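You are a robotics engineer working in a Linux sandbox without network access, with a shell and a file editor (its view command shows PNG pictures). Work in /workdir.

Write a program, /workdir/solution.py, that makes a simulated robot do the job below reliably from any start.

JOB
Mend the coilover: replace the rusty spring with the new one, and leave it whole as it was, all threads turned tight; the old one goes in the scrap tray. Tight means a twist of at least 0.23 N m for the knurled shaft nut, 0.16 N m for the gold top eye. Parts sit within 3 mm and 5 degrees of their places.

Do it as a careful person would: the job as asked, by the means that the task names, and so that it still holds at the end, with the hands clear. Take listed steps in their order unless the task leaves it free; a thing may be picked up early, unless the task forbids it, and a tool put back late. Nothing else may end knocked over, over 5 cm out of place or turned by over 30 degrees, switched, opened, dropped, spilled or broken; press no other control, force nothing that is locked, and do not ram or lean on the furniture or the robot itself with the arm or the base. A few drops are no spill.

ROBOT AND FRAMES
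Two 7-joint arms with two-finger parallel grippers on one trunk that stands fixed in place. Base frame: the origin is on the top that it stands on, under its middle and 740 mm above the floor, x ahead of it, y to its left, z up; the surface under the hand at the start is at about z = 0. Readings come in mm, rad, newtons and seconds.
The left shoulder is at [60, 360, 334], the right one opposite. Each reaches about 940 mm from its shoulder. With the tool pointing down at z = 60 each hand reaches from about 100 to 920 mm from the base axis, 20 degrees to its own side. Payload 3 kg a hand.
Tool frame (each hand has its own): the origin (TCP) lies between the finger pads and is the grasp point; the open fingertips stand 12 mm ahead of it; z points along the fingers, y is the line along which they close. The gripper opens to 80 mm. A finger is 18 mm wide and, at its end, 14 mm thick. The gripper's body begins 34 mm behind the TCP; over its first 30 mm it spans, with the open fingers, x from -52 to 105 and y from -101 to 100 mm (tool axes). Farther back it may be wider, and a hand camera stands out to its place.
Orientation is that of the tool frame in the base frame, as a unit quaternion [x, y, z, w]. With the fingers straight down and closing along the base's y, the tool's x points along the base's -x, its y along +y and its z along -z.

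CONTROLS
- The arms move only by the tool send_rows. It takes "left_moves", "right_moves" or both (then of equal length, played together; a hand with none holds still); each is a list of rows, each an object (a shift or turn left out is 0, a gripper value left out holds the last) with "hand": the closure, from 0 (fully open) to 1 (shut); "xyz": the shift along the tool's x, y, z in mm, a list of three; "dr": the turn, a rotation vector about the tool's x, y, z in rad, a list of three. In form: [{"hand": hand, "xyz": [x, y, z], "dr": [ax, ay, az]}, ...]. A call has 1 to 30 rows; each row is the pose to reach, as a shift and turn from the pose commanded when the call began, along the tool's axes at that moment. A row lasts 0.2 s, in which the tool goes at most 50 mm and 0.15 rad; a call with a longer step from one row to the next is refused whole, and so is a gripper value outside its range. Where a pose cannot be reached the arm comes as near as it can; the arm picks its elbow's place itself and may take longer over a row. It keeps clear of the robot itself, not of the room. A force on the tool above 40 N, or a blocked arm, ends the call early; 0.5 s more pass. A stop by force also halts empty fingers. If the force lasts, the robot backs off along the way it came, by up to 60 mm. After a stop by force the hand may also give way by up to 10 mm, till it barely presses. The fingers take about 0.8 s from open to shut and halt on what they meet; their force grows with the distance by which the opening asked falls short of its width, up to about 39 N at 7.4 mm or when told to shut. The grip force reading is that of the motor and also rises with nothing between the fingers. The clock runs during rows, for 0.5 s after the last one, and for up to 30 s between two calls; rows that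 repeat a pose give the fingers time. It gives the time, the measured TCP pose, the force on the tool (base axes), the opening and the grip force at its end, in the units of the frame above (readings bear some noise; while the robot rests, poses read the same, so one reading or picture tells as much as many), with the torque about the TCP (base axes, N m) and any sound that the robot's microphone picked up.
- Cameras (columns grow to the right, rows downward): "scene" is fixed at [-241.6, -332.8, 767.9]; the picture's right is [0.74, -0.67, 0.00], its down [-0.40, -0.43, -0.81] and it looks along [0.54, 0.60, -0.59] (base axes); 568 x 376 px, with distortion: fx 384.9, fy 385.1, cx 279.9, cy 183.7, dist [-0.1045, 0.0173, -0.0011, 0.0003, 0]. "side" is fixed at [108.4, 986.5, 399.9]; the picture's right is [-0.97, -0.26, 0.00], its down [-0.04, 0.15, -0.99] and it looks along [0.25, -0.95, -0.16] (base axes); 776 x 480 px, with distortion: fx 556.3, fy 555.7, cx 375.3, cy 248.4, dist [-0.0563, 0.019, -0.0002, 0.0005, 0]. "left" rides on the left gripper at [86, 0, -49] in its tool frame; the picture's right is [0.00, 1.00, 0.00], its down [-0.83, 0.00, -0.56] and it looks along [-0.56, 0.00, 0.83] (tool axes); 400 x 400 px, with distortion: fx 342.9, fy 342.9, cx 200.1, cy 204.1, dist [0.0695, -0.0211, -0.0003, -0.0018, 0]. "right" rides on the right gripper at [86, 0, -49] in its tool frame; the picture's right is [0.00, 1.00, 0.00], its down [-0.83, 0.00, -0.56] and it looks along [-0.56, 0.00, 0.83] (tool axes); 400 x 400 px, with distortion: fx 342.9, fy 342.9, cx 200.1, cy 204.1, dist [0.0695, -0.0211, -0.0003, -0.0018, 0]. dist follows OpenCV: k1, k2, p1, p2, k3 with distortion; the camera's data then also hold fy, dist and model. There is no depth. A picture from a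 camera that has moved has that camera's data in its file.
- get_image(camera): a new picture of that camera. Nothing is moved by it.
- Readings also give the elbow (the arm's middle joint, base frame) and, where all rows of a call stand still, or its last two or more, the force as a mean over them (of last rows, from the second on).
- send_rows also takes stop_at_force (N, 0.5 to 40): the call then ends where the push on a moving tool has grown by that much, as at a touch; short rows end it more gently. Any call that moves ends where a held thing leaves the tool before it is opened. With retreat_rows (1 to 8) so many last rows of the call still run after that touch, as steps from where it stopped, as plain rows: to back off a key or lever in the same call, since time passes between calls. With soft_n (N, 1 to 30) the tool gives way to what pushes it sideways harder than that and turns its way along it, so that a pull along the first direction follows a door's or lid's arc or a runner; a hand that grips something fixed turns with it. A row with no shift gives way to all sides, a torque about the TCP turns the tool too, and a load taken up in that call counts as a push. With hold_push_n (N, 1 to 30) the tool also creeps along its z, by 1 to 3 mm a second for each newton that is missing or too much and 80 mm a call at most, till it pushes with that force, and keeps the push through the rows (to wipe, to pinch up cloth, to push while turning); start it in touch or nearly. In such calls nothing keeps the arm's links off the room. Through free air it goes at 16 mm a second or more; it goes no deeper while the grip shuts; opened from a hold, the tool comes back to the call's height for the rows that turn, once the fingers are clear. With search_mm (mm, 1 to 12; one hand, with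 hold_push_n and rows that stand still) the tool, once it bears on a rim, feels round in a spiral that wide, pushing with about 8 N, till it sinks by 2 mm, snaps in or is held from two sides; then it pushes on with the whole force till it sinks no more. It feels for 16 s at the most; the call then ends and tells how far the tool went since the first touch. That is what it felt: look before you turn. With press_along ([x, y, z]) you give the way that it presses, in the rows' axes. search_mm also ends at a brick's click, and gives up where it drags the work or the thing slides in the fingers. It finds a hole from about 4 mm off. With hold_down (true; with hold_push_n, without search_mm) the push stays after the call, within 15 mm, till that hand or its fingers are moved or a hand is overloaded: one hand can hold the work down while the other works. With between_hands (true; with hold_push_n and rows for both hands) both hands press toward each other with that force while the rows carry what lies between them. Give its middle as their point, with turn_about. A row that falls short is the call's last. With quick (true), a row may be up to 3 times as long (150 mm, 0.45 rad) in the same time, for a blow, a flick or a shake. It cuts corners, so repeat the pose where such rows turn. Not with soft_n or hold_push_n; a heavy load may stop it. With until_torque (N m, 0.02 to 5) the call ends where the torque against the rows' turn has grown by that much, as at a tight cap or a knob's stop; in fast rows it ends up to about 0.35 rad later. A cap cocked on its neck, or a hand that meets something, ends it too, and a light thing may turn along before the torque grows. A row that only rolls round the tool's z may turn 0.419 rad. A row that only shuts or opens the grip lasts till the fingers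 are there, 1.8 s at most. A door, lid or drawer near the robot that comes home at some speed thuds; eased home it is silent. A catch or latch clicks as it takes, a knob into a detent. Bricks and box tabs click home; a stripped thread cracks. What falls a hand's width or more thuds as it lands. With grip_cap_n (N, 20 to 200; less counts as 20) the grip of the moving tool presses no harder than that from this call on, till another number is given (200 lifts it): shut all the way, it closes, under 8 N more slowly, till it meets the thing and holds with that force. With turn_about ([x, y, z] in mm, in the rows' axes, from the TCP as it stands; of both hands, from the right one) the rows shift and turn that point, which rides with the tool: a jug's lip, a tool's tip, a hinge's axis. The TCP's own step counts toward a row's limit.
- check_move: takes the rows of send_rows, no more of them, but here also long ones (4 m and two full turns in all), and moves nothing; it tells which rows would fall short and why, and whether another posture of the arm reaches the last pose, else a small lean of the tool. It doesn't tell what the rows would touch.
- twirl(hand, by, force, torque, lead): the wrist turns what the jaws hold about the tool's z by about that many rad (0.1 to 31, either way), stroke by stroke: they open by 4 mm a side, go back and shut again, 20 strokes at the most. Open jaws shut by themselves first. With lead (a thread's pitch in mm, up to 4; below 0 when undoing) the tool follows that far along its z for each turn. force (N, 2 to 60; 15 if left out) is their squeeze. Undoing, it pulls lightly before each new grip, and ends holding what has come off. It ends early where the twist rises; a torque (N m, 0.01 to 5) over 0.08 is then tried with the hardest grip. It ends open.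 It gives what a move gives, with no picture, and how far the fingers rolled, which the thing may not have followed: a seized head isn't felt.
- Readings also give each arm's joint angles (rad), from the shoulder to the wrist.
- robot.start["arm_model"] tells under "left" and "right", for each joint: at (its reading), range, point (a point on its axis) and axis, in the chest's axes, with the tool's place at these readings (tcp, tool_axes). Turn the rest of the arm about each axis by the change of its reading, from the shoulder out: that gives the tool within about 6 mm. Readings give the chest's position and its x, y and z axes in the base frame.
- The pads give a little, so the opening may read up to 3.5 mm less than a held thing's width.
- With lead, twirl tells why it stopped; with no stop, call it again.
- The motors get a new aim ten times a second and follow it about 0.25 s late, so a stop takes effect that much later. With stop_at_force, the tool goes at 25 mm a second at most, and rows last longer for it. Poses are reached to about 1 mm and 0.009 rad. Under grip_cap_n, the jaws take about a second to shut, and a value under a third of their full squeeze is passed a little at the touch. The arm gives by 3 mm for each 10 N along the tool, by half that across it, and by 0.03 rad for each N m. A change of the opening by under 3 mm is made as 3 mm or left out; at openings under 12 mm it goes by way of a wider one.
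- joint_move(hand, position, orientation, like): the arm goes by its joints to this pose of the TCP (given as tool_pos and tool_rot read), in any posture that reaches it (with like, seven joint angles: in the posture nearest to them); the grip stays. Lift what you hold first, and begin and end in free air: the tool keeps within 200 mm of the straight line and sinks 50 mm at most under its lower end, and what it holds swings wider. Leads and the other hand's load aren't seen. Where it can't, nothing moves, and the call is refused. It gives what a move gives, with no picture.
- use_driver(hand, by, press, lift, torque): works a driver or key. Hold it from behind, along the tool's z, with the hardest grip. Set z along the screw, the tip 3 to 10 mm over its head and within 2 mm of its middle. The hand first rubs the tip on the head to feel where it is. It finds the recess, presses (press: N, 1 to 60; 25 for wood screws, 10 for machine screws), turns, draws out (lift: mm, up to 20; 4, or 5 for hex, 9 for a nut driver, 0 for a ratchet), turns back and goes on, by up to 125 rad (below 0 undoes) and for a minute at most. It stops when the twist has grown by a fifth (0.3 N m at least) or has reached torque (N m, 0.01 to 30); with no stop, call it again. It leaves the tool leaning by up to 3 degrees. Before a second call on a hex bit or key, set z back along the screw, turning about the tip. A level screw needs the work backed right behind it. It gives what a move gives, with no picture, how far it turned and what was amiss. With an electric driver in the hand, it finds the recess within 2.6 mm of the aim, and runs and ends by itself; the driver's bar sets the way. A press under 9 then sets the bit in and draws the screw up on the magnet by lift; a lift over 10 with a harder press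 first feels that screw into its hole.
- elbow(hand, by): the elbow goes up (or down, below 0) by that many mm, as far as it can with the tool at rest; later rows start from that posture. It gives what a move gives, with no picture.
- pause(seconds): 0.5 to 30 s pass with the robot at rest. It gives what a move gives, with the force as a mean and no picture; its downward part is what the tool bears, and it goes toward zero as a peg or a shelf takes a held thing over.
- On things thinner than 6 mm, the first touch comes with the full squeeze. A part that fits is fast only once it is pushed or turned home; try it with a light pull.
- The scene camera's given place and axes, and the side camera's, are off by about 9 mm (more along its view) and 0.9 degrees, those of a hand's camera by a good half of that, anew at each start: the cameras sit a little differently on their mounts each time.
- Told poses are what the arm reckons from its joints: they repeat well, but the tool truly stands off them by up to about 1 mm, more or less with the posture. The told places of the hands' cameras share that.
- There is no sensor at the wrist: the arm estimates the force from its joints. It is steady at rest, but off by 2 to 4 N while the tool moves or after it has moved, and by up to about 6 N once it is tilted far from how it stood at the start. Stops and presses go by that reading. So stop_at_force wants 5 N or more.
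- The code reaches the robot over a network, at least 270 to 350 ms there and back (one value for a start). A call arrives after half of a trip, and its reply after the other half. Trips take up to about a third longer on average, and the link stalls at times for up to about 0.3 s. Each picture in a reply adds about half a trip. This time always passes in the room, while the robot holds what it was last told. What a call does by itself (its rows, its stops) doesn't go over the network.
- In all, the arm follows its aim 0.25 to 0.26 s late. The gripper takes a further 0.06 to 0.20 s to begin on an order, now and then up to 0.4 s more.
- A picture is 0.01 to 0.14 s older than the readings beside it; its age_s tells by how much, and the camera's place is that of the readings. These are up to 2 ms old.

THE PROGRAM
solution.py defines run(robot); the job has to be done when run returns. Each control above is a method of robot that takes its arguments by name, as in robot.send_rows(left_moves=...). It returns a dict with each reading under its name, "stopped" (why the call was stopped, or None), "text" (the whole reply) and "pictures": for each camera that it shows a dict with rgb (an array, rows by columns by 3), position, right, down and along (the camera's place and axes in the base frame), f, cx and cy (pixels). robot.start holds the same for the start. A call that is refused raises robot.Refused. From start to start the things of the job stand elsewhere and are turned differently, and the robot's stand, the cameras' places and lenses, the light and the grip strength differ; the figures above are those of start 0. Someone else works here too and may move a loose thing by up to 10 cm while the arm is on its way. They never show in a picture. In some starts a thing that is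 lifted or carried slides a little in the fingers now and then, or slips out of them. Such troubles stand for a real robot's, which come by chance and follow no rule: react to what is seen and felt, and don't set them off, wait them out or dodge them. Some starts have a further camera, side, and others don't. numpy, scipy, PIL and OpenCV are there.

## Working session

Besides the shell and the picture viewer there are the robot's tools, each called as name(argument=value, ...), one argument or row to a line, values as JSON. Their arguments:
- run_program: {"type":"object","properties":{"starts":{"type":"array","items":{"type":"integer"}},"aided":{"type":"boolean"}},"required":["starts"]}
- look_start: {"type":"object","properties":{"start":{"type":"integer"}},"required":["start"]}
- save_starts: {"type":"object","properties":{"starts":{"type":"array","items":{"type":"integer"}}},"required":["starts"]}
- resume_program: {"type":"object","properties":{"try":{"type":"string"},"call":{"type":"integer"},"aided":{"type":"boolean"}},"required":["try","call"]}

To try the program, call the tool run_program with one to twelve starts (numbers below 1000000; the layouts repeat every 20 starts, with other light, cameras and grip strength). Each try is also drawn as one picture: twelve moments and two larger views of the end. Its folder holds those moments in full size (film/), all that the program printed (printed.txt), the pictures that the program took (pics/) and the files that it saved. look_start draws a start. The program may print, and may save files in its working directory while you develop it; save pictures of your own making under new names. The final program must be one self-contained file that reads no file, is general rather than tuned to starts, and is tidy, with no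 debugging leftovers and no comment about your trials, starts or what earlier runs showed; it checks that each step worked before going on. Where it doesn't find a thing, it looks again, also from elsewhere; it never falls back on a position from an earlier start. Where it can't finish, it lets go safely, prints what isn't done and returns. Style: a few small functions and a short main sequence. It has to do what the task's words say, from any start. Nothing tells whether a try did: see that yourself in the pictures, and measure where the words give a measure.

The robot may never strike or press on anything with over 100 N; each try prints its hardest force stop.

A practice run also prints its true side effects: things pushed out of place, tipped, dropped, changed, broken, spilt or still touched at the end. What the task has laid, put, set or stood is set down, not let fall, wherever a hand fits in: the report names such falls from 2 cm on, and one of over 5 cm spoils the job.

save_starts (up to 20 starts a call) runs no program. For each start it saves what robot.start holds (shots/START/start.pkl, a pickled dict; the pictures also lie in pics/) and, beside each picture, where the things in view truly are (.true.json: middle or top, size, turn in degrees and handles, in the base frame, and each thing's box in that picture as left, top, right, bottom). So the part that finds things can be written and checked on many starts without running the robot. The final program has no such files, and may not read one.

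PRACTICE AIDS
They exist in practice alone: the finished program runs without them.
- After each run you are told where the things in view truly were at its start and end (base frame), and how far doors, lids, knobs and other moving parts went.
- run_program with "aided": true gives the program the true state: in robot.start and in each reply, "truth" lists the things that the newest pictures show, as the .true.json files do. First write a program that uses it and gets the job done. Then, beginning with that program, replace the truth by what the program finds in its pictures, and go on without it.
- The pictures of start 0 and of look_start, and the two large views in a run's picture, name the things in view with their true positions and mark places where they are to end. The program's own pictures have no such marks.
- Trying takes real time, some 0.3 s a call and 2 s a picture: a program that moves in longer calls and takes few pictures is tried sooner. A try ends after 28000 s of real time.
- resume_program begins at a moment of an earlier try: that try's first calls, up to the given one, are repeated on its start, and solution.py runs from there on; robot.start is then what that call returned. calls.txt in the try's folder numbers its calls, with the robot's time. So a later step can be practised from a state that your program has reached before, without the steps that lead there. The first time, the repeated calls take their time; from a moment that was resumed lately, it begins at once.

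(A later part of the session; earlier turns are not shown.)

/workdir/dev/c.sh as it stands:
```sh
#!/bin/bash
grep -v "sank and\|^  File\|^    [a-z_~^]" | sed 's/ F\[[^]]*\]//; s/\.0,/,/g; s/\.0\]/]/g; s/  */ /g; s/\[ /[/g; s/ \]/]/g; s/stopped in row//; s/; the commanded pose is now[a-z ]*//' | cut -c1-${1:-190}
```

run_program(
  starts=[440,443,447,448,450,451,456,457],
  aided=true,
)

```text
start 440: the program ran to its end; ended at 2678 s after 1209 calls; force stops 1, the hardest at 40 N; side effects: none; picture: runs/058_start440/film.png
truly, at the start (base frame, mm): new spring middle [198.0, 177.0, 13.0], turned 117.0 degrees; red spring coupler middle [318.0, 170.0, 80.0], turned -90.0 degrees; yellow main spring middle [318.0, 170.0, 124.0], turned -90.0 degrees; white spring seat middle [318.0, 170.0, 166.0], turned -90.0 degrees; bronze thrust washer middle [318.0, 170.0, 176.0], turned -90.0 degrees; black top perch middle [318.0, 170.0, 186.0], turned -90.0 degrees; knurled shaft nut middle [318.0, 170.0, 197.0], turned -90.0 degrees; gold top eye middle [318.0, 170.0, 223.0], turned -90.0 degrees; rusty spring middle [318.0, 170.0, 63.0], turned -90.0 degrees; scrap top [322.0, -40.0, 4.0], turned -92.0 degrees
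truly, at the end (base frame, mm): new spring middle [198.0, 177.0, 13.0], turned 117.0 degrees; red spring coupler middle [318.0, 170.0, 80.0], turned -93.0 degrees; yellow main spring middle [317.0, 170.0, 124.0], turned -90.0 degrees; white spring seat middle [400.0, -222.0, 6.0], turned -105.0 degrees; bronze thrust washer middle [560.0, -81.0, 4.0], turned -105.0 degrees; black top perch middle [440.0, -140.0, 6.0], turned -83.0 degrees; knurled shaft nut middle [199.0, -40.0, 5.0], turned -150.0 degrees; gold top eye middle [420.0, 80.0, 20.0], turned 180.0 degrees; rusty spring middle [318.0, 170.0, 63.0], turned -92.0 degrees; scrap top [322.0, -40.0, 4.0], turned -92.0 degrees; scrap tray middle [322.0, -40.0, 14.0], turned -92.0 degrees; leaflet middle [598.0, 228.0, 133.0], turned -93.0 degrees
cpu 156 slips 5 BAD 0 FAIL 27 Not done: the yellow main spring did not get to the tower.

start 443: the program ran to its end; ended at 1660 s after 815 calls; force stops 0; side effects: none; picture: runs/058_start443/film.png
truly, at the start (base frame, mm): new spring middle [220.0, 307.0, 13.0], turned 61.0 degrees; red spring coupler middle [268.0, 170.0, 80.0], turned -90.0 degrees; yellow main spring middle [268.0, 170.0, 124.0], turned -90.0 degrees; white spring seat middle [268.0, 170.0, 166.0], turned -90.0 degrees; bronze thrust washer middle [268.0, 170.0, 176.0], turned -90.0 degrees; black top perch middle [268.0, 170.0, 186.0], turned -90.0 degrees; knurled shaft nut middle [268.0, 170.0, 197.0], turned -90.0 degrees; gold top eye middle [268.0, 170.0, 223.0], turned -90.0 degrees; rusty spring middle [268.0, 170.0, 63.0], turned -90.0 degrees; scrap top [457.0, -21.0, 4.0], turned -118.0 degrees; leaflet middle [546.0, 388.0, 133.0], turned -95.0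 degrees
truly, at the end (base frame, mm): new spring middle [268.0, 170.0, 63.0], turned -125.0 degrees; red spring coupler middle [268.0, 170.0, 80.0], turned -88.0 degrees; yellow main spring middle [268.0, 170.0, 124.0], turned -91.0 degrees; white spring seat middle [268.0, 170.0, 166.0], turned -69.0 degrees; bronze thrust washer middle [268.0, 171.0, 176.0], turned -84.0 degrees; black top perch middle [268.0, 170.0, 186.0], turned -93.0 degrees; knurled shaft nut middle [268.0, 170.0, 197.0], turned -127.0 degrees; gold top eye middle [268.0, 170.0, 223.0], turned -91.0 degrees; rusty spring middle [460.0, -18.0, 17.0], turned -60.0 degrees; scrap top [457.0, -21.0, 4.0], turned -118.0 degrees
cpu 71 slips 0 BAD 0 FAIL 0 The coilover is mended.

start 447: the program ran to its end; ended at 5365 s after 2464 calls; force stops 1, the hardest at 40 N; side effects: none; picture: runs/058_start447/film.png
truly, at the start (base frame, mm): new spring middle [320.0, 423.0, 13.0], turned 24.0 degrees; red spring coupler middle [368.0, 220.0, 80.0], turned -90.0 degrees; yellow main spring middle [368.0, 220.0, 124.0], turned -90.0 degrees; white spring seat middle [368.0, 220.0, 166.0], turned -90.0 degrees; bronze thrust washer middle [368.0, 220.0, 176.0], turned -90.0 degrees; black top perch middle [368.0, 220.0, 186.0], turned -90.0 degrees; knurled shaft nut middle [368.0, 220.0, 197.0], turned -90.0 degrees; gold top eye middle [368.0, 220.0, 223.0], turned -90.0 degrees; rusty spring middle [368.0, 220.0, 63.0], turned -90.0 degrees; scrap top [429.0, -76.0, 4.0], turned -118.0 degrees
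truly, at the end (base frame, mm): new spring middle [368.0, 220.0, 63.0], turned -171.0 degrees; red spring coupler middle [368.0, 220.0, 80.0], turned -90.0 degrees; yellow main spring middle [368.0, 220.0, 124.0], turned -99.0 degrees; white spring seat middle [368.0, 220.0, 166.0], turned -92.0 degrees; bronze thrust washer middle [368.0, 220.0, 176.0], turned -92.0 degrees; black top perch middle [368.0, 220.0, 186.0], turned -92.0 degrees; knurled shaft nut middle [368.0, 220.0, 197.0], turned 155.0 degrees; gold top eye middle [368.0, 220.0, 223.0], turned -90.0 degrees; rusty spring middle [427.0, -76.0, 17.0], turned -9.0 degrees; scrap top [429.0, -76.0, 4.0], turned -118.0 degrees; leaflet middle [574.0, 277.0, 133.0], turned -76.0 degrees
cpu 231 slips 0 BAD 1 FAIL 51 The coilover is mended.

start 448: the program ran to its end; ended at 2664 s after 1196 calls; force stops 0; side effects: none; picture: runs/058_start448/film.png
truly, at the start (base frame, mm): new spring middle [283.0, 224.0, 13.0], turned 17.0 degrees; red spring coupler middle [318.0, 120.0, 80.0], turned -90.0 degrees; yellow main spring middle [318.0, 120.0, 124.0], turned -90.0 degrees; white spring seat middle [318.0, 120.0, 166.0], turned -90.0 degrees; bronze thrust washer middle [318.0, 120.0, 176.0], turned -90.0 degrees; black top perch middle [318.0, 120.0, 186.0], turned -90.0 degrees; knurled shaft nut middle [318.0, 120.0, 197.0], turned -90.0 degrees; gold top eye middle [318.0, 120.0, 223.0], turned -90.0 degrees; rusty spring middle [318.0, 120.0, 63.0], turned -90.0 degrees; scrap top [514.0, -128.0, 4.0], turned -92.0 degrees; leaflet middle [507.0, 319.0, 133.0], turned -98.0 degrees; scrap tray middle [514.0, -128.0, 14.0], turned -92.0 degrees
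truly, at the end (base frame, mm): new spring middle [283.0, 224.0, 13.0], turned 17.0 degrees; red spring coupler middle [318.0, 119.0, 80.0], turned -95.0 degrees; yellow main spring middle [318.0, 119.0, 124.0], turned -90.0 degrees; white spring seat middle [500.0, 20.0, 6.0], turned -120.0 degrees; bronze thrust washer middle [321.0, -61.0, 4.0], turned -105.0 degrees; black top perch middle [400.0, -1.0, 6.0], turned -45.0 degrees; knurled shaft nut middle [240.0, -1.0, 5.0], turned -135.0 degrees; gold top eye middle [200.0, 199.0, 20.0], turned -180.0 degrees; rusty spring middle [318.0, 120.0, 63.0], turned -91.0 degrees; scrap top [514.0, -128.0, 4.0], turned -92.0 degrees; leaflet middle [507.0, 319.0, 133.0], turned -98.0 degrees; scrap tray middle [514.0, -128.0, 14.0], turned -92.0 degrees
cpu 159 slips 0 BAD 0 FAIL 30 Not done: the yellow main spring did not get to the tower.

start 450: the program ran to its end; ended at 1672 s after 796 calls; force stops 0; side effects: none; picture: runs/058_start450/film.png
truly, at the start (base frame, mm): new spring middle [161.0, 217.0, 13.0], turned -167.0 degrees; red spring coupler middle [268.0, 120.0, 80.0], turned -90.0 degrees; yellow main spring middle [268.0, 120.0, 124.0], turned -90.0 degrees; white spring seat middle [268.0, 120.0, 166.0], turned -90.0 degrees; black top perch middle [268.0, 120.0, 186.0], turned -90.0 degrees; knurled shaft nut middle [268.0, 120.0, 197.0], turned -90.0 degrees; gold top eye middle [268.0, 120.0, 223.0], turned -90.0 degrees; rusty spring middle [268.0, 120.0, 63.0], turned -90.0 degrees; scrap top [251.0, -237.0, 4.0], turned -104.0 degrees; leaflet middle [537.0, 322.0, 133.0], turned -86.0 degrees
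truly, at the end (base frame, mm): new spring middle [268.0, 120.0, 63.0], turned -92.0 degrees; red spring coupler middle [268.0, 120.0, 80.0], turned -90.0 degrees; yellow main spring middle [267.0, 120.0, 124.0], turned -91.0 degrees; white spring seat middle [268.0, 120.0, 166.0], turned -106.0 degrees; black top perch middle [268.0, 120.0, 186.0], turned -137.0 degrees; knurled shaft nut middle [268.0, 120.0, 197.0], turned -96.0 degrees; gold top eye middle [268.0, 120.0, 223.0], turned -92.0 degrees; rusty spring middle [252.0, -236.0, 17.0], turned -29.0 degrees; scrap top [251.0, -237.0, 4.0], turned -104.0 degrees; leaflet middle [537.0, 322.0, 133.0], turned -86.0 degrees
cpu 65 slips 0 BAD 0 FAIL 0 The coilover is mended.

start 451: the program ran to its end; ended at 1669 s after 810 calls; force stops 0; side effects: none; picture: runs/058_start451/film.png
truly, at the start (base frame, mm): new spring middle [282.0, 338.0, 13.0], turned -160.0 degrees; red spring coupler middle [368.0, 120.0, 80.0], turned -90.0 degrees; yellow main spring middle [368.0, 120.0, 124.0], turned -90.0 degrees; white spring seat middle [368.0, 120.0, 166.0], turned -90.0 degrees; bronze thrust washer middle [368.0, 120.0, 176.0], turned -90.0 degrees; black top perch middle [368.0, 120.0, 186.0], turned -90.0 degrees; knurled shaft nut middle [368.0, 120.0, 197.0], turned -90.0 degrees; gold top eye middle [368.0, 120.0, 223.0], turned -90.0 degrees; rusty spring middle [368.0, 120.0, 63.0], turned -90.0 degrees; scrap top [363.0, -121.0, 4.0], turned -114.0 degrees; leaflet middle [554.0, 213.0, 133.0], turned -81.0 degrees
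truly, at the end (base frame, mm): new spring middle [368.0, 120.0, 63.0], turned -24.0 degrees; red spring coupler middle [368.0, 120.0, 80.0], turned -77.0 degrees; yellow main spring middle [369.0, 119.0, 124.0], turned -89.0 degrees; white spring seat middle [368.0, 120.0, 166.0], turned -76.0 degrees; bronze thrust washer middle [368.0, 120.0, 176.0], turned -93.0 degrees; black top perch middle [368.0, 120.0, 186.0], turned 102.0 degrees; knurled shaft nut middle [368.0, 120.0, 197.0], turned -101.0 degrees; gold top eye middle [368.0, 120.0, 223.0], turned -89.0 degrees; rusty spring middle [365.0, -119.0, 17.0], turned 3.0 degrees; scrap top [363.0, -121.0, 4.0], turned -114.0 degrees; leaflet middle [554.0, 213.0, 133.0], turned -81.0 degrees; scrap tray middle [363.0, -121.0, 14.0], turned -114.0 degrees
cpu 57 slips 0 BAD 0 FAIL 1 The coilover is mended.

start 456: the program ran to its end; ended at 1748 s after 829 calls; force stops 1, the hardest at 40 N; side effects: none; picture: runs/058_start456/film.png
truly, at the start (base frame, mm): new spring middle [69.0, 170.0, 13.0], turned 131.0 degrees; red spring coupler middle [218.0, 70.0, 80.0], turned -90.0 degrees; yellow main spring middle [218.0, 70.0, 124.0], turned -90.0 degrees; white spring seat middle [218.0, 70.0, 166.0], turned -90.0 degrees; bronze thrust washer middle [218.0, 70.0, 176.0], turned -90.0 degrees; black top perch middle [218.0, 70.0, 186.0], turned -90.0 degrees; knurled shaft nut middle [218.0, 70.0, 197.0], turned -90.0 degrees; gold top eye middle [218.0, 70.0, 223.0], turned -90.0 degrees; rusty spring middle [218.0, 70.0, 63.0], turned -90.0 degrees; scrap top [261.0, -142.0, 4.0], turned -67.0 degrees; leaflet middle [504.0, 257.0, 133.0], turned -96.0 degrees
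truly, at the end (base frame, mm): new spring middle [218.0, 70.0, 63.0], turned -79.0 degrees; red spring coupler middle [218.0, 70.0, 80.0], turned -92.0 degrees; yellow main spring middle [218.0, 70.0, 124.0], turned -90.0 degrees; white spring seat middle [218.0, 70.0, 166.0], turned -92.0 degrees; bronze thrust washer middle [218.0, 70.0, 176.0], turned -77.0 degrees; black top perch middle [218.0, 70.0, 186.0], turned 147.0 degrees; knurled shaft nut middle [218.0, 70.0, 197.0], turned -113.0 degrees; gold top eye middle [218.0, 70.0, 223.0], turned -92.0 degrees; rusty spring middle [265.0, -141.0, 17.0], turned 168.0 degrees; scrap top [261.0, -142.0, 4.0], turned -67.0 degrees; scrap tray middle [261.0, -142.0, 14.0], turned -67.0 degrees; leaflet middle [504.0, 257.0, 133.0], turned -96.0 degrees
cpu 66 slips 0 BAD 5 FAIL 0 The coilover is mended.

start 457: the program ran to its end; ended at 1720 s after 801 calls; force stops 0; side effects: none; picture: runs/058_start457/film.png
truly, at the start (base frame, mm): new spring middle [330.0, 176.0, 13.0], turned -46.0 degrees; red spring coupler middle [368.0, 70.0, 80.0], turned -90.0 degrees; yellow main spring middle [368.0, 70.0, 124.0], turned -90.0 degrees; white spring seat middle [368.0, 70.0, 166.0], turned -90.0 degrees; bronze thrust washer middle [368.0, 70.0, 176.0], turned -90.0 degrees; black top perch middle [368.0, 70.0, 186.0], turned -90.0 degrees; knurled shaft nut middle [368.0, 70.0, 197.0], turned -90.0 degrees; gold top eye middle [368.0, 70.0, 223.0], turned -90.0 degrees; rusty spring middle [368.0, 70.0, 63.0], turned -90.0 degrees; leaflet middle [533.0, 245.0, 133.0], turned -83.0 degrees
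truly, at the end (base frame, mm): new spring middle [368.0, 71.0, 63.0], turned -91.0 degrees; red spring coupler middle [369.0, 70.0, 80.0], turned -89.0 degrees; yellow main spring middle [368.0, 70.0, 124.0], turned -91.0 degrees; white spring seat middle [368.0, 70.0, 166.0], turned -91.0 degrees; bronze thrust washer middle [368.0, 70.0, 176.0], turned -92.0 degrees; black top perch middle [368.0, 70.0, 186.0], turned -93.0 degrees; knurled shaft nut middle [368.0, 70.0, 197.0], turned -96.0 degrees; gold top eye middle [368.0, 70.0, 223.0], turned -92.0 degrees; rusty spring middle [453.0, -210.0, 17.0], turned -75.0 degrees; leaflet middle [533.0, 245.0, 133.0], turned -83.0 degrees
cpu 54 slips 0 BAD 0 FAIL 0 The coilover is mended.
```

```bash
cd /workdir; grep -h "^survey" runs/058_*/log.txt | sed 's/.*\] err \(.*\) cam.*/\1/' | sed 's/  */ /g'; for s in 440 448 447 451; do echo == $s; grep -n -m1 -B5 -A7 "FAIL" runs/058_start$s/log.txt | dev/c.sh 190; done
```

```text
[-1.3 -0.5] tray [-1.3 1.5] new [-0.4 0.3] leaf [10.8 -3.7] wall 429 side 45/72 tower [460 -40] 120/72
[ 1.3 -0.5] tray [2.5 1.9] new [3.4 0.8] leaf [ 8.9 -0.6] wall 430 side 90/72 tower [ 400 -140] 90/72
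[-0.6 -1. ] tray [-0.9 0.2] new [ 1. -2.7] leaf [ 3.7 -1.6] wall 430 side 45/72 tower [560 -80] 105/72
[1.4 0.5] tray [5.2 0.7] new [5.2 0.4] leaf [26.6 8.4] wall 434 side 45/72 tower [ 460 -260] 90/72
[-0.7 -0.7] tray [-0.6 2.3] new [0.1 0.3] leaf [7. 1.8] wall 428 side 45/72 tower [360 20] 90/72
[ 0.6 -0.6] tray [2.8 2. ] new [ 2. -0.6] leaf [13.8 2.4] wall 431 side 30/72 tower [200 200] 90/72
[-0.6 -1.1] tray [3.8 1. ] new [ 4.8 -1.7] leaf [ 9.9 -0.7] wall 434 side 105/72 tower [400 -20] 120/72
[ 0.5 -0.9] tray [ 2.9 -0. ] new [ 1.6 -1.3] leaf [14.2 4. ] wall 431 side 30/72 tower [200 160] 90/72
== 440
49-look main t806 r45/72 0.71 [316.9 169. 124.] tilt 0 err [-2.1 -1. 0.] tt 0 
50- plan main tower () r45/72 > [460 -40 0] 120/72
51- pick t823 r45/72 [314. 165.5 293.5] w50.8 [([319, 170, 264], -92, 0)] dev 0 0
52- JOINT r clear False [461.9 -43.3 360.] 120/72 from 45/72 
53- JOINT r clear True [399.1 -359.9 454.3] 180/0 from 45/72 
54: FAIL [461.9 -43.3 360.] 120/72 at t825 r45/72 [314. 165.8 359.8] w50.8 [1. -0.1 0.2 2.3 -2.3 0.4 -0.7] None
55- put RAISED the arm did not get there t825 r45/72 [314. 165.8 359.8] w50.8 [([318, 170, 330], -92, 0)] dev 2 8
56- put t837 r45/72 [314.2 166.9 153.9] w50.8 [([318, 171, 124], -91, 0)] dev 1 6
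57-yellow main spring: the arm did not get there
58- furnish [array([-1.3, 1.5]), array([11.3, -4.])]
59-look main t871 r45/72 0.71 [316.4 169.5 124.] tilt 0 err [-1.6 -1.5 0.] tt 0 
60- plan main tower () r45/72 > [460 -40 0] 120/72
61- pick t889 r45/72 [313.5 166.3 294.3] w50.8 [([318, 170, 265], -91, 0)] dev 0 0
== 448
31-look main t681 r45/72 0.71 [317.3 119.3 124.] tilt 0 err [-0.7 -0.7 0.] tt 0 
32- plan main tower () r45/72 > [460 -260 0] 90/72
33- pick t700 r45/72 [315.3 115.5 294.] w51.2 [([319, 118, 263], -90, 1)] dev 2 5
34- JOINT r clear False [460. -263.8 360.] 90/72 from 45/72 
35- JOINT r clear True [399.2 -360.1 454.3] 180/0 from 45/72 
36: FAIL [460. -263.8 360.] 90/72 at t703 r45/72 [314.9 115.2 360.3] w51.2 [0.8 -0.3 0.3 2.5 -2.4 0.4 -0.5] None
37- put RAISED the arm did not get there t703 r45/72 [314.9 115.2 360.3] w51.2 [([318, 118, 330], -90, 1)] dev 3 9
38- put t715 r45/72 [315.6 117.6 154.9] w51.2 [([319, 120, 124], -90, 0)] dev 1 5
39-yellow main spring: the arm did not get there
40-look main t727 r45/72 0.72 [317.6 119.3 124.] tilt 0 err [-1.4 -0.7 0.] tt 0 
41- plan main tower () r45/72 > [460 -260 0] 90/72
42- pick t744 r45/72 [316.3 116.3 293.5] w51.0 [([320, 119, 263], -90, 0)] dev 2 4
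43- JOINT r clear False [460. -263.8 360.] 90/72 from 45/72 
== 447
31-look main t650 r45/72 0.68 [366.9 219.5 124.] tilt 0 err [-1.1 -0.5 0.] tt 0 
32- plan main tower () r45/72 > [560 -80 0] 105/72
33- pick t668 r45/72 [363.5 216.8 294.6] w50.9 [([367, 221, 264], -90, 0)] dev 4 13
34- JOINT r clear False [561. -83.7 360.] 105/72 from 45/72 
35- JOINT r clear True [399.2 -359.9 454.1] 180/0 from 45/72 
36: FAIL [561. -83.7 360.] 105/72 at t670 r45/72 [363.3 216.4 359.9] w50.9 [1.1 0.1 -0.1 2.1 -2.3 0.4 -0.7] None
37- put RAISED the arm did not get there t670 r45/72 [363.3 216.4 359.9] w50.9 [([367, 220, 330], -90, 0)] dev 1 6
38- put t682 r45/72 [363.8 216.4 154.1] w51.0 [([368, 220, 124], -89, 0)] dev 2 11
39-yellow main spring: the arm did not get there
40-look main t694 r45/72 0.69 [365.8 219.5 124.] tilt 0 err [-1.2 -0.5 0.] tt 0 
41- plan main tower () r45/72 > [560 -80 0] 105/72
42- pick t710 r45/72 [362.3 217.1 294.3] w51.0 [([366, 221, 264], -89, 0)] dev 1 6
43- JOINT r clear False [561. -83.7 360.] 105/72 from 45/72 
== 451
1- furnish [array([2.8, 2.]), array([13.8, 2.4])]
2-survey t68 [368.6 119.4] err [0.6 -0.6] tray [2.8 2.] new [2. -0.6] leaf [13.8 2.4] wall 431 side 30/72 tower [200 200] 90/72 cam [-0.4 -0.8 0.8] [-0.2 -0.3 0.]
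3: FAIL [303.9 332.1 479.2] 165/20 at t74 r165/19 [309.8 304.9 476.3] w80.0 [1. 0.8 0.4 0.5 0. 1.9 1.5] None
4-new spring: the arm did not get there
5-look new t94 r255/0 0.63 [282.2 337. 13.] tilt 0 err [0.2 -1. 0.] tt 0 
6-look eye t107 r0/0 0.62 [368.7 119.1 223.] tilt 0 err [0.7 -0.9 0.] tt 0 dh 2 
7- plan eye table () r270/0 > [240 40 0] 240/0
8- undo t217 r0/0 [367.9 120. 240.6] w13.8 M -0.18 [([368, 120, 233], 0, 0)] axis [368.1 120.2]
9- pick t218 r0/0 [367.8 119.9 251.6] w13.8 [([368, 120, 244], 0, 0)] dev 3 12
10- put t230 r240/0 [239.5 41.2 26.9] w13.8 [([240, 41, 20], -120, 0)] dev 2 4
```

```bash
cd /workdir; ls; wc -l src/*; cat build.sh; ls runs | tail -20
```

```text
__pycache__
build.sh
dev
m.png
m_scene.png
pics
runs
shots
solution.py
solution_v6.py
src
src_v1
src_v2
src_v3
src_v4
src_v5
src_v6
src_v7b
src_v7c
src_v7d
src_v7e
src_v7h
start0
z0.png
  217 src/a_parts.py
  242 src/b_view.py
  207 src/c_arm.py
  239 src/d_bench.py
  350 src/e_job.py
 1255 total
#!/bin/bash
cd /workdir; cat src/*.py "$@" > solution.py; python3 -m py_compile solution.py
053_start419
054_start420
054_start421
054_start423
054_start424
054_start427
054_start429
054_start431
054_start433
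055_start429
056_start429
057_start429
058_start440
058_start443
058_start447
058_start448
058_start450
058_start451
058_start456
058_start457
```

```bash
cd /workdir; cat src/c_arm.py
```

```text
class Arm:
    """One arm: its readings, its moves and a model of its joints."""

    def __init__(self, robot, side):
        self.robot, self.side, self.reply = robot, side, robot.start
        self.model = {key: np.array(value) for key, value in robot.start['arm_model'][side].items()}
        self.model['range'][3, 0] = 0.6  # the elbow stays well bent
        self.chest, self.mirror = np.array(robot.start['chest position']), self.model['axis'][0, 2]
        self.camera_error, self.fixtures = np.zeros(6), [wall_at(620)]
        self.state, self.solved, self.shunned = None, {}, []

    def read(self, name):
        return np.array(self.reply[f'{self.side}_{name}'], float)

    pos = property(lambda self: self.read('tool_pos'))
    rot = property(lambda self: Rotation.from_quat(self.read('tool_rot')).as_matrix())
    joints = property(lambda self: self.read('joint angles'))
    width = property(lambda self: float(self.read('width')))
    holding = property(lambda self: self.width > 6 and self.read('gripper_force') > 10)

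    def view(self):
        return View(self.robot.get_image(camera=self.side)['pictures'][self.side], self.camera_error)

    def send(self, rows, **options):
        """Plays the rows; tells whether they were stopped early."""
        self.reply = self.robot.send_rows(**{f'{self.side}_moves': rows}, **options)
        if 'left the tool' in (self.reply['stopped'] or ''):
            raise Retry('it slipped out of the fingers')
        return bool(self.reply['stopped'])

    def fail(self, pos, rot, why='the arm did not get there'):
        """Notes a pose that is not to be tried again, and that the posture needs setting afresh."""
        self.state = None
        self.shunned.append((pos, rot))
        raise Retry(why)

    def rows_to(self, pos, rot, step=35):
        """Rows along the straight way to a pose."""
        shift, turn = self.rot.T @ (pos - self.pos), Rotation.from_matrix(self.rot.T @ rot).as_rotvec()
        count = int(max(np.linalg.norm(shift) / step, np.linalg.norm(turn) / 0.13)) + 1
        return [dict(xyz=list(shift * k / count), dr=list(turn * k / count)) for k in range(1, count + 1)]

    def move(self, pos, rot=None, step=35, touch=None):
        """Goes straight to a pose, or until it touches something with that force."""
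        rot = self.rot if rot is None else rot
        for _ in range(4):
            rows = self.rows_to(pos, rot, step)
            stopped = self.send(rows[:30], **({'stop_at_force': touch} if touch else {}))
            if stopped or len(rows) <= 30:
                break
        if not (touch and stopped) and (np.linalg.norm(pos - self.pos) > 6 or angle_between(rot, self.rot) > 5):
            self.fail(pos, rot)

    def lower(self, height, slack):
        """Goes down gently, to just under that height or to a touch; tells whether it came within the slack."""
        for _ in range(2):
            self.move(np.r_[self.pos[:2], height - 2], step=4, touch=6)
            if self.pos[2] < height + slack:
                return True
        return False

    def rise(self, height):
        if self.pos[2] < height - 2:
            self.move(np.r_[self.pos[:2], height])

    def reach(self, pos, rot, over=0, height=TRAVEL_HEIGHT, touch=None):
        """Goes up to that height, across and down to so far over the pose; for a wide turn, by the joints."""
        turn, end = angle_between(self.rot, rot), pos + over * UP
        postures = self.postures(pos, rot) or self.postures(end, rot)
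        if (self.state != 'working' or (turn > 45 and self.rot[:, 2] @ rot[:, 2] < 0.99)
                or (postures and abs(postures[0] - self.joints).max() > 1.9)):
            self.swing(np.r_[pos[:2], max(end[2], SWING_HEIGHT)], rot, (postures or self.fail(pos, rot))[0])
        else:
            if turn > 10 or apart(pos, self.pos) > 65:
                self.rise(height)
            self.move(np.r_[pos[:2], max(end[2], self.pos[2])], rot)
        if self.pos[2] > end[2] + 2:
            self.move(end, rot, touch=touch)

    def swing(self, pos, rot, joints):
        """Goes up and back from the wall as far as it can, and on by the joints, if need be close to the robot."""
        x, y, z = *self.pos[:2], max(self.pos[2], SWING_HEIGHT)
        for clear in np.array([(x, y, z), (min(x, 440), y, z)]):
            if np.linalg.norm(clear - self.pos) > 15:
                if self.send(self.rows_to(clear, self.rot)) or self.pos[2] < 60:
                    self.fail(pos, rot)
        drawn_in, goal = (*self.skeleton(DRAWN_IN_POSTURE)[:2], DRAWN_IN_POSTURE), (pos, rot, joints)
        if not (self.joint_move(*goal) or (self.joint_move(*drawn_in) and self.joint_move(*goal))):
            self.fail(pos, rot)
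        self.state = 'working'

    def sweeps_clear(self, start, end):
        """Whether the tool stays up, and the arm off the fixtures, on the way from one posture to the other."""
        way = [(*self.skeleton(joints)[:2], 80, joints) for joints in np.linspace(start, end, 15)]
        gaps, heights = [clearance(self.balls(*step), self.fixtures) for step in way], [pos[2] for pos, *_ in way]
        return min(gaps) > min(12, gaps[0], gaps[-1]) - 4 and min(heights) > min(heights[0], heights[-1]) - 40

    def joint_move(self, pos, rot, joints):
        if not self.sweeps_clear(self.joints, joints):
            return False
        try:
            self.reply = self.robot.joint_move(hand=self.side, position=list(pos), like=list(joints),
                                               orientation=list(Rotation.from_matrix(rot).as_quat()))
        except self.robot.Refused:
            return False
        return not self.reply['stopped']

    def rest(self):
        """Folds the arm away, with the shoulder's narrow side to the table."""
        if self.state != 'resting':
            self.swing(*self.skeleton(REST_POSTURE)[:2], REST_POSTURE)
        self.state = 'resting'

    def roll(self, angle, pitch=0, **options):
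        """Turns about the tool's z, following a thread of that pitch; tells whether it was stopped early."""
        steps = np.linspace(0, angle, int(abs(angle) / 0.35) + 2)[1:]
        return self.send([dict(dr=[0, 0, a], xyz=[0, 0, a * pitch / (2 * np.pi)]) for a in steps], **options)

    def press(self, rows, **options):
        """Plays the rows while pushing lightly straight down."""
        self.send(rows, hold_push_n=8, press_along=list(self.rot.T @ -UP), **options)

    def open(self, width=80):
        self.send([dict(hand=1 - width / 80)])

    def close(self):
        self.send([dict(hand=1)])

    def skeleton(self, joints):
        """Tool position and axes, and a point on each joint's axis with its direction."""
        axes = self.model['axis'] / np.linalg.norm(self.model['axis'], axis=1, keepdims=True)
        turns = Rotation.from_rotvec(axes * (joints - self.model['at'])[:, None]).as_matrix()
        rot, shift, points, directions = np.eye(3), self.chest, [], []
        for point, axis, turn in zip(self.model['point'], axes, turns):
            points.append(rot @ point + shift)
            directions.append(rot @ axis)
            rot, shift = rot @ turn, shift + rot @ (point - turn @ point)
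        return rot @ self.model['tcp'] + shift, rot @ self.model['tool_axes'].T, np.array(points), np.array(directions)

    def solve(self, pos, rot, joints):
        """Joint angles for a pose, near the given ones and off the joints' limits, or None."""
        limits = (self.model['range'] + [0.08, -0.08]).T
        for _ in range(40):
            tcp, axes, points, directions = self.skeleton(joints)
            error = np.r_[(pos - tcp) / 300, Rotation.from_matrix(rot @ axes.T).as_rotvec()]
            if np.linalg.norm(error) < 0.003:
                return joints
            jacobian = np.vstack([np.cross(directions, tcp - points).T / 300, directions.T])
            change = jacobian.T @ np.linalg.solve(jacobian @ jacobian.T + 1e-3 * np.eye(6), error)
            joints = np.clip(joints + change * min(1, 0.4 / abs(change).max()), *limits)
        return None

    def relaxed(self, joints):
        """Whether the elbow is up and the hand can roll both ways; if not, the arm swings into itself."""
        least, most = self.model['range'][6]
        return abs(joints[2]) < 0.9 and least + 0.15 < joints[6] < most - 0.15

    def postures(self, pos, rot):
        key = tuple(np.round(np.r_[pos, 100 * rot.ravel()]))
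        if key not in self.solved:
            self.solved[key] = self.work_out_postures(pos, rot)
        return self.solved[key]

    def work_out_postures(self, pos, rot):
        """Joint angles, elbow up, for the hand high above a pose and come down to it, or None."""
        bearing = self.mirror * np.radians(heading_of(pos - self.chest - self.model['point'][0]))
        last = (bearing - self.mirror * np.arctan2(-rot[0, 1], rot[1, 1]) + 1.25 * np.pi) % (2 * np.pi) - 1.25 * np.pi
        seeds = [[bearing, 0.3, 0, 2.1, 0, 0.75, last]]
        if tilt_of(-rot[:, 2]) > 45:
            seeds.insert(0, SIDE_POSTURES[int(rot[2, 0] < 0)])
        for seed in seeds:
            way = [np.array(seed)]
            for height in (SWING_HEIGHT, TIGHTEST_HEIGHT, 0):
                way.append(None if way[-1] is None else self.solve(np.r_[pos[:2], max(pos[2], height)], rot, way[-1]))
            if way[-1] is not None and all(map(self.relaxed, way[1:])):
                return way[1], way[-1]
        return None

    def balls(self, pos, rot, opening, joints=None):
        """Balls (x, y, z, radius) that fill the hand and, given the joint angles, the forearm."""
        fingers = [(0, side * (opening / 2 + out), z, radius) for side in (-1, 1)
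                   for out, z, radius in ((7, 3, 9), (12, -12, 10), (20, -26, 12))]
        body = [(x, y, z, 20) for x in (-32, 12) for y in range(-81, 82, 27) for z in (-54, -80)]
        camera, wrist = [(55, 0, -58, 22), (83, 0, -58, 22)], [(0, 0, -130, 48), (0, 0, -190, 52)]
        balls = np.array(fingers + body + camera + wrist, float)
        balls[:, :3] = balls[:, :3] @ rot.T + pos
        if joints is None:
            return balls
        _, _, points, directions = self.skeleton(joints)
        fork = points[5] + 85 * self.mirror * directions[5]  # the forearm holds the wrist from one side
        return np.vstack([balls, (*fork, 52), np.c_[np.linspace(points[5], points[3], 6), np.full(6, 72)]])

    def has_room(self, pos, rot, opening, posts, gap):
        """Whether the arm reaches the pose, and comes down to it with that gap to the posts."""
        if (pos[2] < lowest(rot, CORNERS) - 0.1 or clearance(self.balls(pos, rot, opening), posts) < gap
                or any(apart(pos, at) < 60 and angle_between(rot, axes) < 25 for at, axes in self.shunned)):
            return False
        postures = self.postures(pos, rot)
        return bool(postures) and clearance(self.balls(pos, rot, opening, postures[1]), posts) >= gap

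    def can_grip(self, part, pose, rot, posts, gap):
        """Whether the open hand has that gap round the part, and nothing else comes between the jaws."""
        pos = grasp_point(part, pose, rot)
        return (self.has_room(pos, rot, opening_for(part), posts, gap)
                and self.has_room(pos, rot, width_of(part, pose, rot), posts, min(gap, -2)))
```

```bash
cd /workdir; cat src/d_bench.py
```

```text
def good_grips(part, pose):
    """Grips that leave the part level: the tool axes, and the tool's tilt for setting it down."""
    if level(pose):
        across_flats = [frame(heading_of(pose.rot[:, 0]) + turn) for turn in (0, 180)]
        return [(rot, 0) for rot in (across_flats if part is EYE else frames(0))]
    heading, tilt = heading_of(pose.rot[:, 2]), tilt_of(pose.rot[:, 2])
    tip = tilt - 180 if tilt > 135 else tilt
    grips = [(frame(heading + turn, lean), lean + way * share * tip) for share in (1, 0.9, 0.8)
             for lean in (0, 20, -15, 35, -25, -30, 50, 60) for turn, way in ((0, 1), (180, -1))]
    return [grip for grip in grips if grip[1] < 85]


def any_grips(part, pose):
    """Grips that move the part as it lies."""
    heading = heading_of(pose.rot[:, 0 if level(pose) else 2]) if part is EYE or not level(pose) else 270
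    turns = sorted(range(-180, 180, 15), key=lambda turn: (turn % 90 > 0, abs(turn)))
    grips = [(frame(heading + turn, tilt), tilt) for tilt in (0, 20, 30, 40, 50, 60, -25) for turn in turns]
    return [grip for grip in grips if width_of(part, pose, grip[0]) < opening_for(part) - 6]


def can_set_down(part, pose, rot, tilt):
    """Whether the hand, with that grip and at that tilt, stays off the table until the part is on it."""
    put_rot = frame(0, tilt)
    return put_point(part, pose, Carry(None, rot, 0 * UP, put_rot))[0][2] + LEEWAY >= lowest(put_rot, CORNERS)


def turning_grips():
    """Grips for a disc that is upside down on the damper: set down past its edge, it tips right way up."""
    return [(frame(yaw, tilt), tilt + 122) for tilt in (-62, -70) for yaw in (265, 250, 280, 235, 295, 220, 205)]


class Bench:
    """What stands where on the table, and where there is room."""

    def __init__(self, right, left, axis, tray, leaflet, wall):
        self.right, self.left = right, left
        self.axis, self.wall, self.side_error = axis, wall, np.zeros(3)
        self.furnish(tray, leaflet)
        self.tower = self.tower_side = self.damper_side = self.side_room = None
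        self.lain = []  # where fallen parts were taken from: carrying one back there would gain nothing
        self.poses = {part: set_down(part, self.damper_spot(part), attitude(270))
                      for part in (EYE, NUT, PERCH, WASHER, SEAT, MAIN, COUPLER, RUSTY)}

    def furnish(self, tray, leaflet):
        """Notes where the tray and the leaflet stand, and with that the tall things, as posts."""
        board = [(*place(leaflet, [u, v, 0])[:2], 14, min(265, 2 * u))
                 for u in (10, 30, 50, 70, 90, 115, 145, 180) for v in np.linspace(-205, 205, 21)]
        wall = wall_at(self.wall - 8 if self.wall else max(board)[0] + 8)
        self.tray, self.leaflet = tray, leaflet
        self.right.fixtures = self.left.fixtures = board + [wall, (*self.axis[:2], 6, SHAFT_TOP)]

    def damper_spot(self, part):
        """Where the part's foot goes on the damper; from the side, things are seen a little off their places."""
        return self.axis + self.side_error * (part in TOWER) + part.level * UP

    def tower_spot(self, part):
        below, height = TOWER[part]
        return np.r_[(self.poses[below].middle if below else self.tower)[:2], height]

    def on_damper(self, pose):
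        return apart(pose.middle, self.axis) < 12 and pose.middle[2] > 50

    def on_tower(self, part, pose):
        shift = pose.middle - set_down(part, self.tower_spot(part), pose.rot).middle
        return upright(pose) and apart(shift, (0, 0)) < 12 and abs(shift[2]) < 5

    def stacked(self, part, pose):
        """Whether the part is at or over one of its own places in a stack."""
        spots = [self.damper_spot(part)] + ([self.tower_spot(part)] if part in TOWER else [])
        return any(apart(pose.middle, spot) < 20 and pose.middle[2] > spot[2] for spot in spots)

    def in_tray(self, part, pose):
        reach = [extent(part, pose.rot, axis) for axis in self.tray.rot.T]
        return (abs((pose.middle - self.tray.middle) @ self.tray.rot) + reach < (73, 58, 62)).all()

    def supports(self, without):
        """What a part may rest on, as posts: the damper's plate and its bolts, the tray's floor and the other parts."""
        posts = [(*(self.axis[:2] + (dx, dy)), 25, 8) for dx in (-22, 22) for dy in (-38, 0, 38)]
        posts += [(*(self.axis[:2] + (dx, dy)), 8, 14) for dx in (-33, 33) for dy in (-48, 48)]
        posts += [(*place(self.tray, [u, v, 0])[:2], 35, 4) for u in (-40, 0, 40) for v in (-24, 24)]
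        return posts + [(*pose.middle[:2], np.hypot(part.radius, 0 if level(pose) else part.height / 2),
                         top_of(part, pose)[2]) for part, pose in self.poses.items() if part is not without]

    def surface(self, part, grid):
        """The grid's points at the height of what the part would rest on there."""
        x, y, radius, height = np.array(self.supports(part)).T
        return np.c_[grid[:, :2], ((np.hypot(grid[:, :1] - x, grid[:, 1:2] - y) < radius) * height).max(axis=1)]

    def posts(self, without=None, floor=0):
        """Everything in the way above that floor, as posts."""
        x, y, _ = self.axis
        robot = [(0, 0, 42, 900), (60, 360, 98, 450), (60, -360, 98, 450)]
        damper = [(x, y, 16, 130), (x, y, 30, 50)] + [(x, y - dy, 15, 42) for dy in (40, 55, 72)]
        rim = [(*place(self.tray, [u, v, 0])[:2], 6, 28)
               for u in np.linspace(-67, 67, 12) for v in np.linspace(-52, 52, 10) if abs(u) > 66 or abs(v) > 51]
        posts = np.array(robot + damper + rim + self.right.fixtures + self.supports(without))
        return posts[posts[:, 3] > floor + 4.5 * (floor > 2)]

    def spots(self, *places):
        """Spots of the table in front of the robot, the nearest to the damper and those places first."""
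        spots = lattice((360, -40, 0), (200, 340, 0), 20)
        return sorted(spots, key=lambda spot: sum(apart(spot, place) for place in (self.axis, *places)))

    def side_poses(self, spot, rot):
        """The lowest poses in which the right hand takes a ring on that spot from the side, and looks at it."""
        return [(point(MAIN, set_down(MAIN, spot, np.eye(3)), rot), rot) for point in (grasp_point, look_point)]

    def open_side(self, spot, posts, gaps, sides):
        """The first of these tool axes for side work on the spot that leaves one of these gaps, or None."""
        return next((rot for gap, rot in product(gaps, sides)
                     if all(self.right.has_room(*pose, 80, posts, gap) for pose in self.side_poses(spot, rot))), None)

    def room_taken(self, spot, rot):
        """The balls of the right arm at side work on the spot."""
        return np.vstack([self.right.balls(pos, rot, 80, self.right.postures(pos, rot)[1])
                          for pos, _ in self.side_poses(spot, rot)])

    def plan_tower(self):
        """Picks the side to work from at the damper, and a spot for the tower that is open from a side and above."""
        posts = self.posts(NEW)
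        around = [post for post in posts if apart(post, self.axis) > 75]
        self.damper_side = self.open_side(self.axis, around, (12, 4, -6, -18), SIDES + FRONTS)
        if self.damper_side is None:
            raise GiveUp('the springs cannot be reached from the side')
        at_damper = self.room_taken(self.axis, self.damper_side)
        for gap, spare, spot in product((20, 12, 4), (125, 0), self.spots()):
            if (apart(spot, self.poses[NEW].middle) >= spare and apart(spot, self.tray.middle) > 105 + gap
                    and clearance([(*spot[:2], 0, 60)], posts) > 0
                    and clearance(at_damper, [(*spot[:2], 28, 115)]) > gap
                    and any(self.right.has_room(spot + 95 * UP, rot, 80, posts, gap) for rot in frames(0))):
                self.tower, self.tower_side = spot, self.open_side(spot, posts, [gap], SIDES)
                if self.tower_side is not None:
                    self.side_room = np.vstack([at_damper, self.room_taken(spot, self.tower_side)])
                    return
        raise GiveUp('there is no room to stand the main spring')

    def is_free(self, part, spot, posts, gap):
        """Whether the part can wait on that spot of the table without being in the way."""
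        reach = max(part.radius, part.height / 2)
        fallen = [pose.middle for other, pose in self.poses.items() if other is not part and not level(pose)]
        if clearance([(*spot[:2], 0, reach + 15)], posts) <= gap or any(apart(spot, at) < 140 for at in fallen):
            return False
        return part is MAIN or (apart(spot, self.tower) > reach + 55 + gap
                                and clearance(self.side_room, [(*spot[:2], reach, part.height)]) > min(gap, 15))

    def at_hand(self, part, pose, posts, gap):
        """Whether the right arm has a good grip for the part there."""
        return any(self.right.can_grip(part, pose, rot, posts, gap)
                   for rot, tilt in good_grips(part, pose) if can_set_down(part, pose, rot, tilt))

    def viewpoints(self, part, pose, goal):
        """Poses of the right hand from which its camera sees the part, the nearest first."""
        if part in TOWER and (self.on_damper(pose) or (goal != 'tray' and self.on_tower(part, pose))):
            rot = self.damper_side if self.on_damper(pose) else self.tower_side
            return [(look_point(part, pose, rot) + rise * UP, rot) for rise in (0, 70)]
        if self.on_damper(pose):
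            return [(look_point(part, pose, rot), rot) for rot in (frame(180), frame(360))]
        posts, top = self.posts(part), top_of(part, pose)
        backs = (70, 220, 0) if part is MAIN else (0, 90, 220)
        ways = [(look_point(part, pose, rot) - back * rot @ SIGHT, rot)
                for back, rot in chain(product(backs, frames(0, 20, 35)), product((220, 400), frames(-20)))]
        return ((pos, rot) for pos, rot in ways if pos[0] > 40 and in_sight(pos + rot @ CAMERA, top, posts)
                and self.right.has_room(pos, rot, 80, posts, ROOMY))

    def grips(self, part, pose, arm, gap):
        """Ways for the arm to take the part with that gap, the best first: tool axes and tilt for setting it down."""
        if self.on_damper(pose) and not upside_down(pose):
            return [(top_grip(part), 0)]
        posts = self.posts(part, foot_of(part, pose))
        grips = turning_grips() if self.on_damper(pose) else good_grips(part, pose)
        if gap < ROOMY and not self.on_damper(pose):
            grips += any_grips(part, pose)
        return ((rot, tilt) for rot, tilt in grips if arm.can_grip(part, pose, rot, posts, gap))

    def fits(self, part, pose, carry, posts, gap):
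        """Whether the hand has room at the end of the carry."""
        pos, _ = put_point(part, pose, carry)
        return carry.arm.has_room(pos + LEEWAY * UP, carry.put_rot, opening_for(part), posts, gap)

    def carry_on(self, part, pose, goal, arm, rot, tilt, least_gap):
        """A carry with that grip to the part's goal, or to the tower on the way there, or None."""
        if goal == 'table' or not level(pose) or self.on_damper(pose) or arm is self.left:
            return None
        if part not in TOWER:
            square = any(np.allclose(rot, good) for good, _ in good_grips(part, pose))
            spot = self.damper_spot(part) + STEP * (part is SEAT and upside_down(pose)) * UP
            return Carry(arm, rot, spot, top_grip(part)) if square else None
        spots = place(self.tray, TRAY_SPOTS) if goal == 'tray' else [self.tower_spot(part) - self.side_error]
        posts = self.posts(part, spots[0][2])
        carries = [Carry(arm, rot, spot, put_rot) for spot in spots for put_rot in frames(tilt)]
        return next((carry for gap in (ROOMY, 7, least_gap) for carry in carries
                     if self.fits(part, pose, carry, posts, gap)), None)

    def carry_aside(self, part, pose, arm, rot, tilt):
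        """A carry with that grip to a free spot where the right arm can take the part again, or None."""
        if not can_set_down(part, pose, rot, tilt):
            return None
        posts, choice = self.posts(part), frames(tilt)
        spots = [spot for spot in [self.tower] * (part is MAIN) + self.spots(pose.middle)
                 if (arm is self.right or spot[1] > -200) and all(apart(spot, at) > 60 for at in self.lain)]
        for gap in (20, 12, 4):
            for spot in (spot for spot in spots if self.is_free(part, spot, posts, gap)):
                for carry in (Carry(arm, rot, spot, put_rot) for put_rot in choice):
                    settled = set_down(part, spot, levelled(part, put_point(part, pose, carry)[1].rot, 60))
                    if self.fits(part, pose, carry, posts, gap) and self.at_hand(part, settled, posts, max(gap, 10)):
                        return carry
        return None

    def plan(self, part, pose, goal, gaps=(ROOMY, 7, 1)):
        """The next carry with one of these gaps: towards the part's goal, or else to a better place; or None."""
        if part in TOWER and self.on_damper(pose):
            return Carry(self.right, self.damper_side, self.tower_spot(part), self.tower_side)
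        if part in TOWER and goal == 'damper' and self.on_tower(part, pose):
            return Carry(self.right, self.tower_side, self.damper_spot(part), self.damper_side)
        ways = [(arm, gap) for arm, gap in product((self.right, self.left), gaps) if arm is self.right or gap < ROOMY]
        onward = (self.carry_on(part, pose, goal, arm, *grip, min(gap, 3))
                  for arm, gap in ways for grip in self.grips(part, pose, arm, gap))
        aside = (self.carry_aside(part, pose, arm, *grip)
                 for arm, gap in ways for grip in self.grips(part, pose, arm, gap))
        return next(filter(None, chain(onward, aside)), None)

    def drag(self, part, pose):
        """Arm, pose and shift for a fingertip on the part's top to draw it to where there is more room; or None."""
        posts, top = self.posts(part, foot_of(part, pose)), top_of(part, pose)
        shift = max((50 * attitude(heading)[:, 0] for heading in range(0, 360, 15)),
                    key=lambda shift: sum(clearance([(*(top + k * shift)[:2], 0, 0)], posts) for k in (0.3, 0.6, 1)))
        for gap, arm, rot in product((ROOMY, 3), (self.right, self.left), frames(0, 20, 35, 50, -35, 60)):
            pos = top - 0.2 * shift - rot @ FINGERTIPS[np.argmin(FINGERTIPS @ rot[2])]
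            if all(arm.has_room(at, rot, 0, posts, gap) for at in (pos, pos + shift)):
                return arm, pos, rot, shift
        return None

    def neighbours(self, part):
        """The loose parts round that one, the topmost first."""
        near = [other for other, pose in self.poses.items() if other is not part and not self.on_damper(pose)
                and not self.in_tray(other, pose) and apart(pose.middle, self.poses[part].middle) < 130]
        return sorted(near, key=lambda other: -self.poses[other].middle[2])
```

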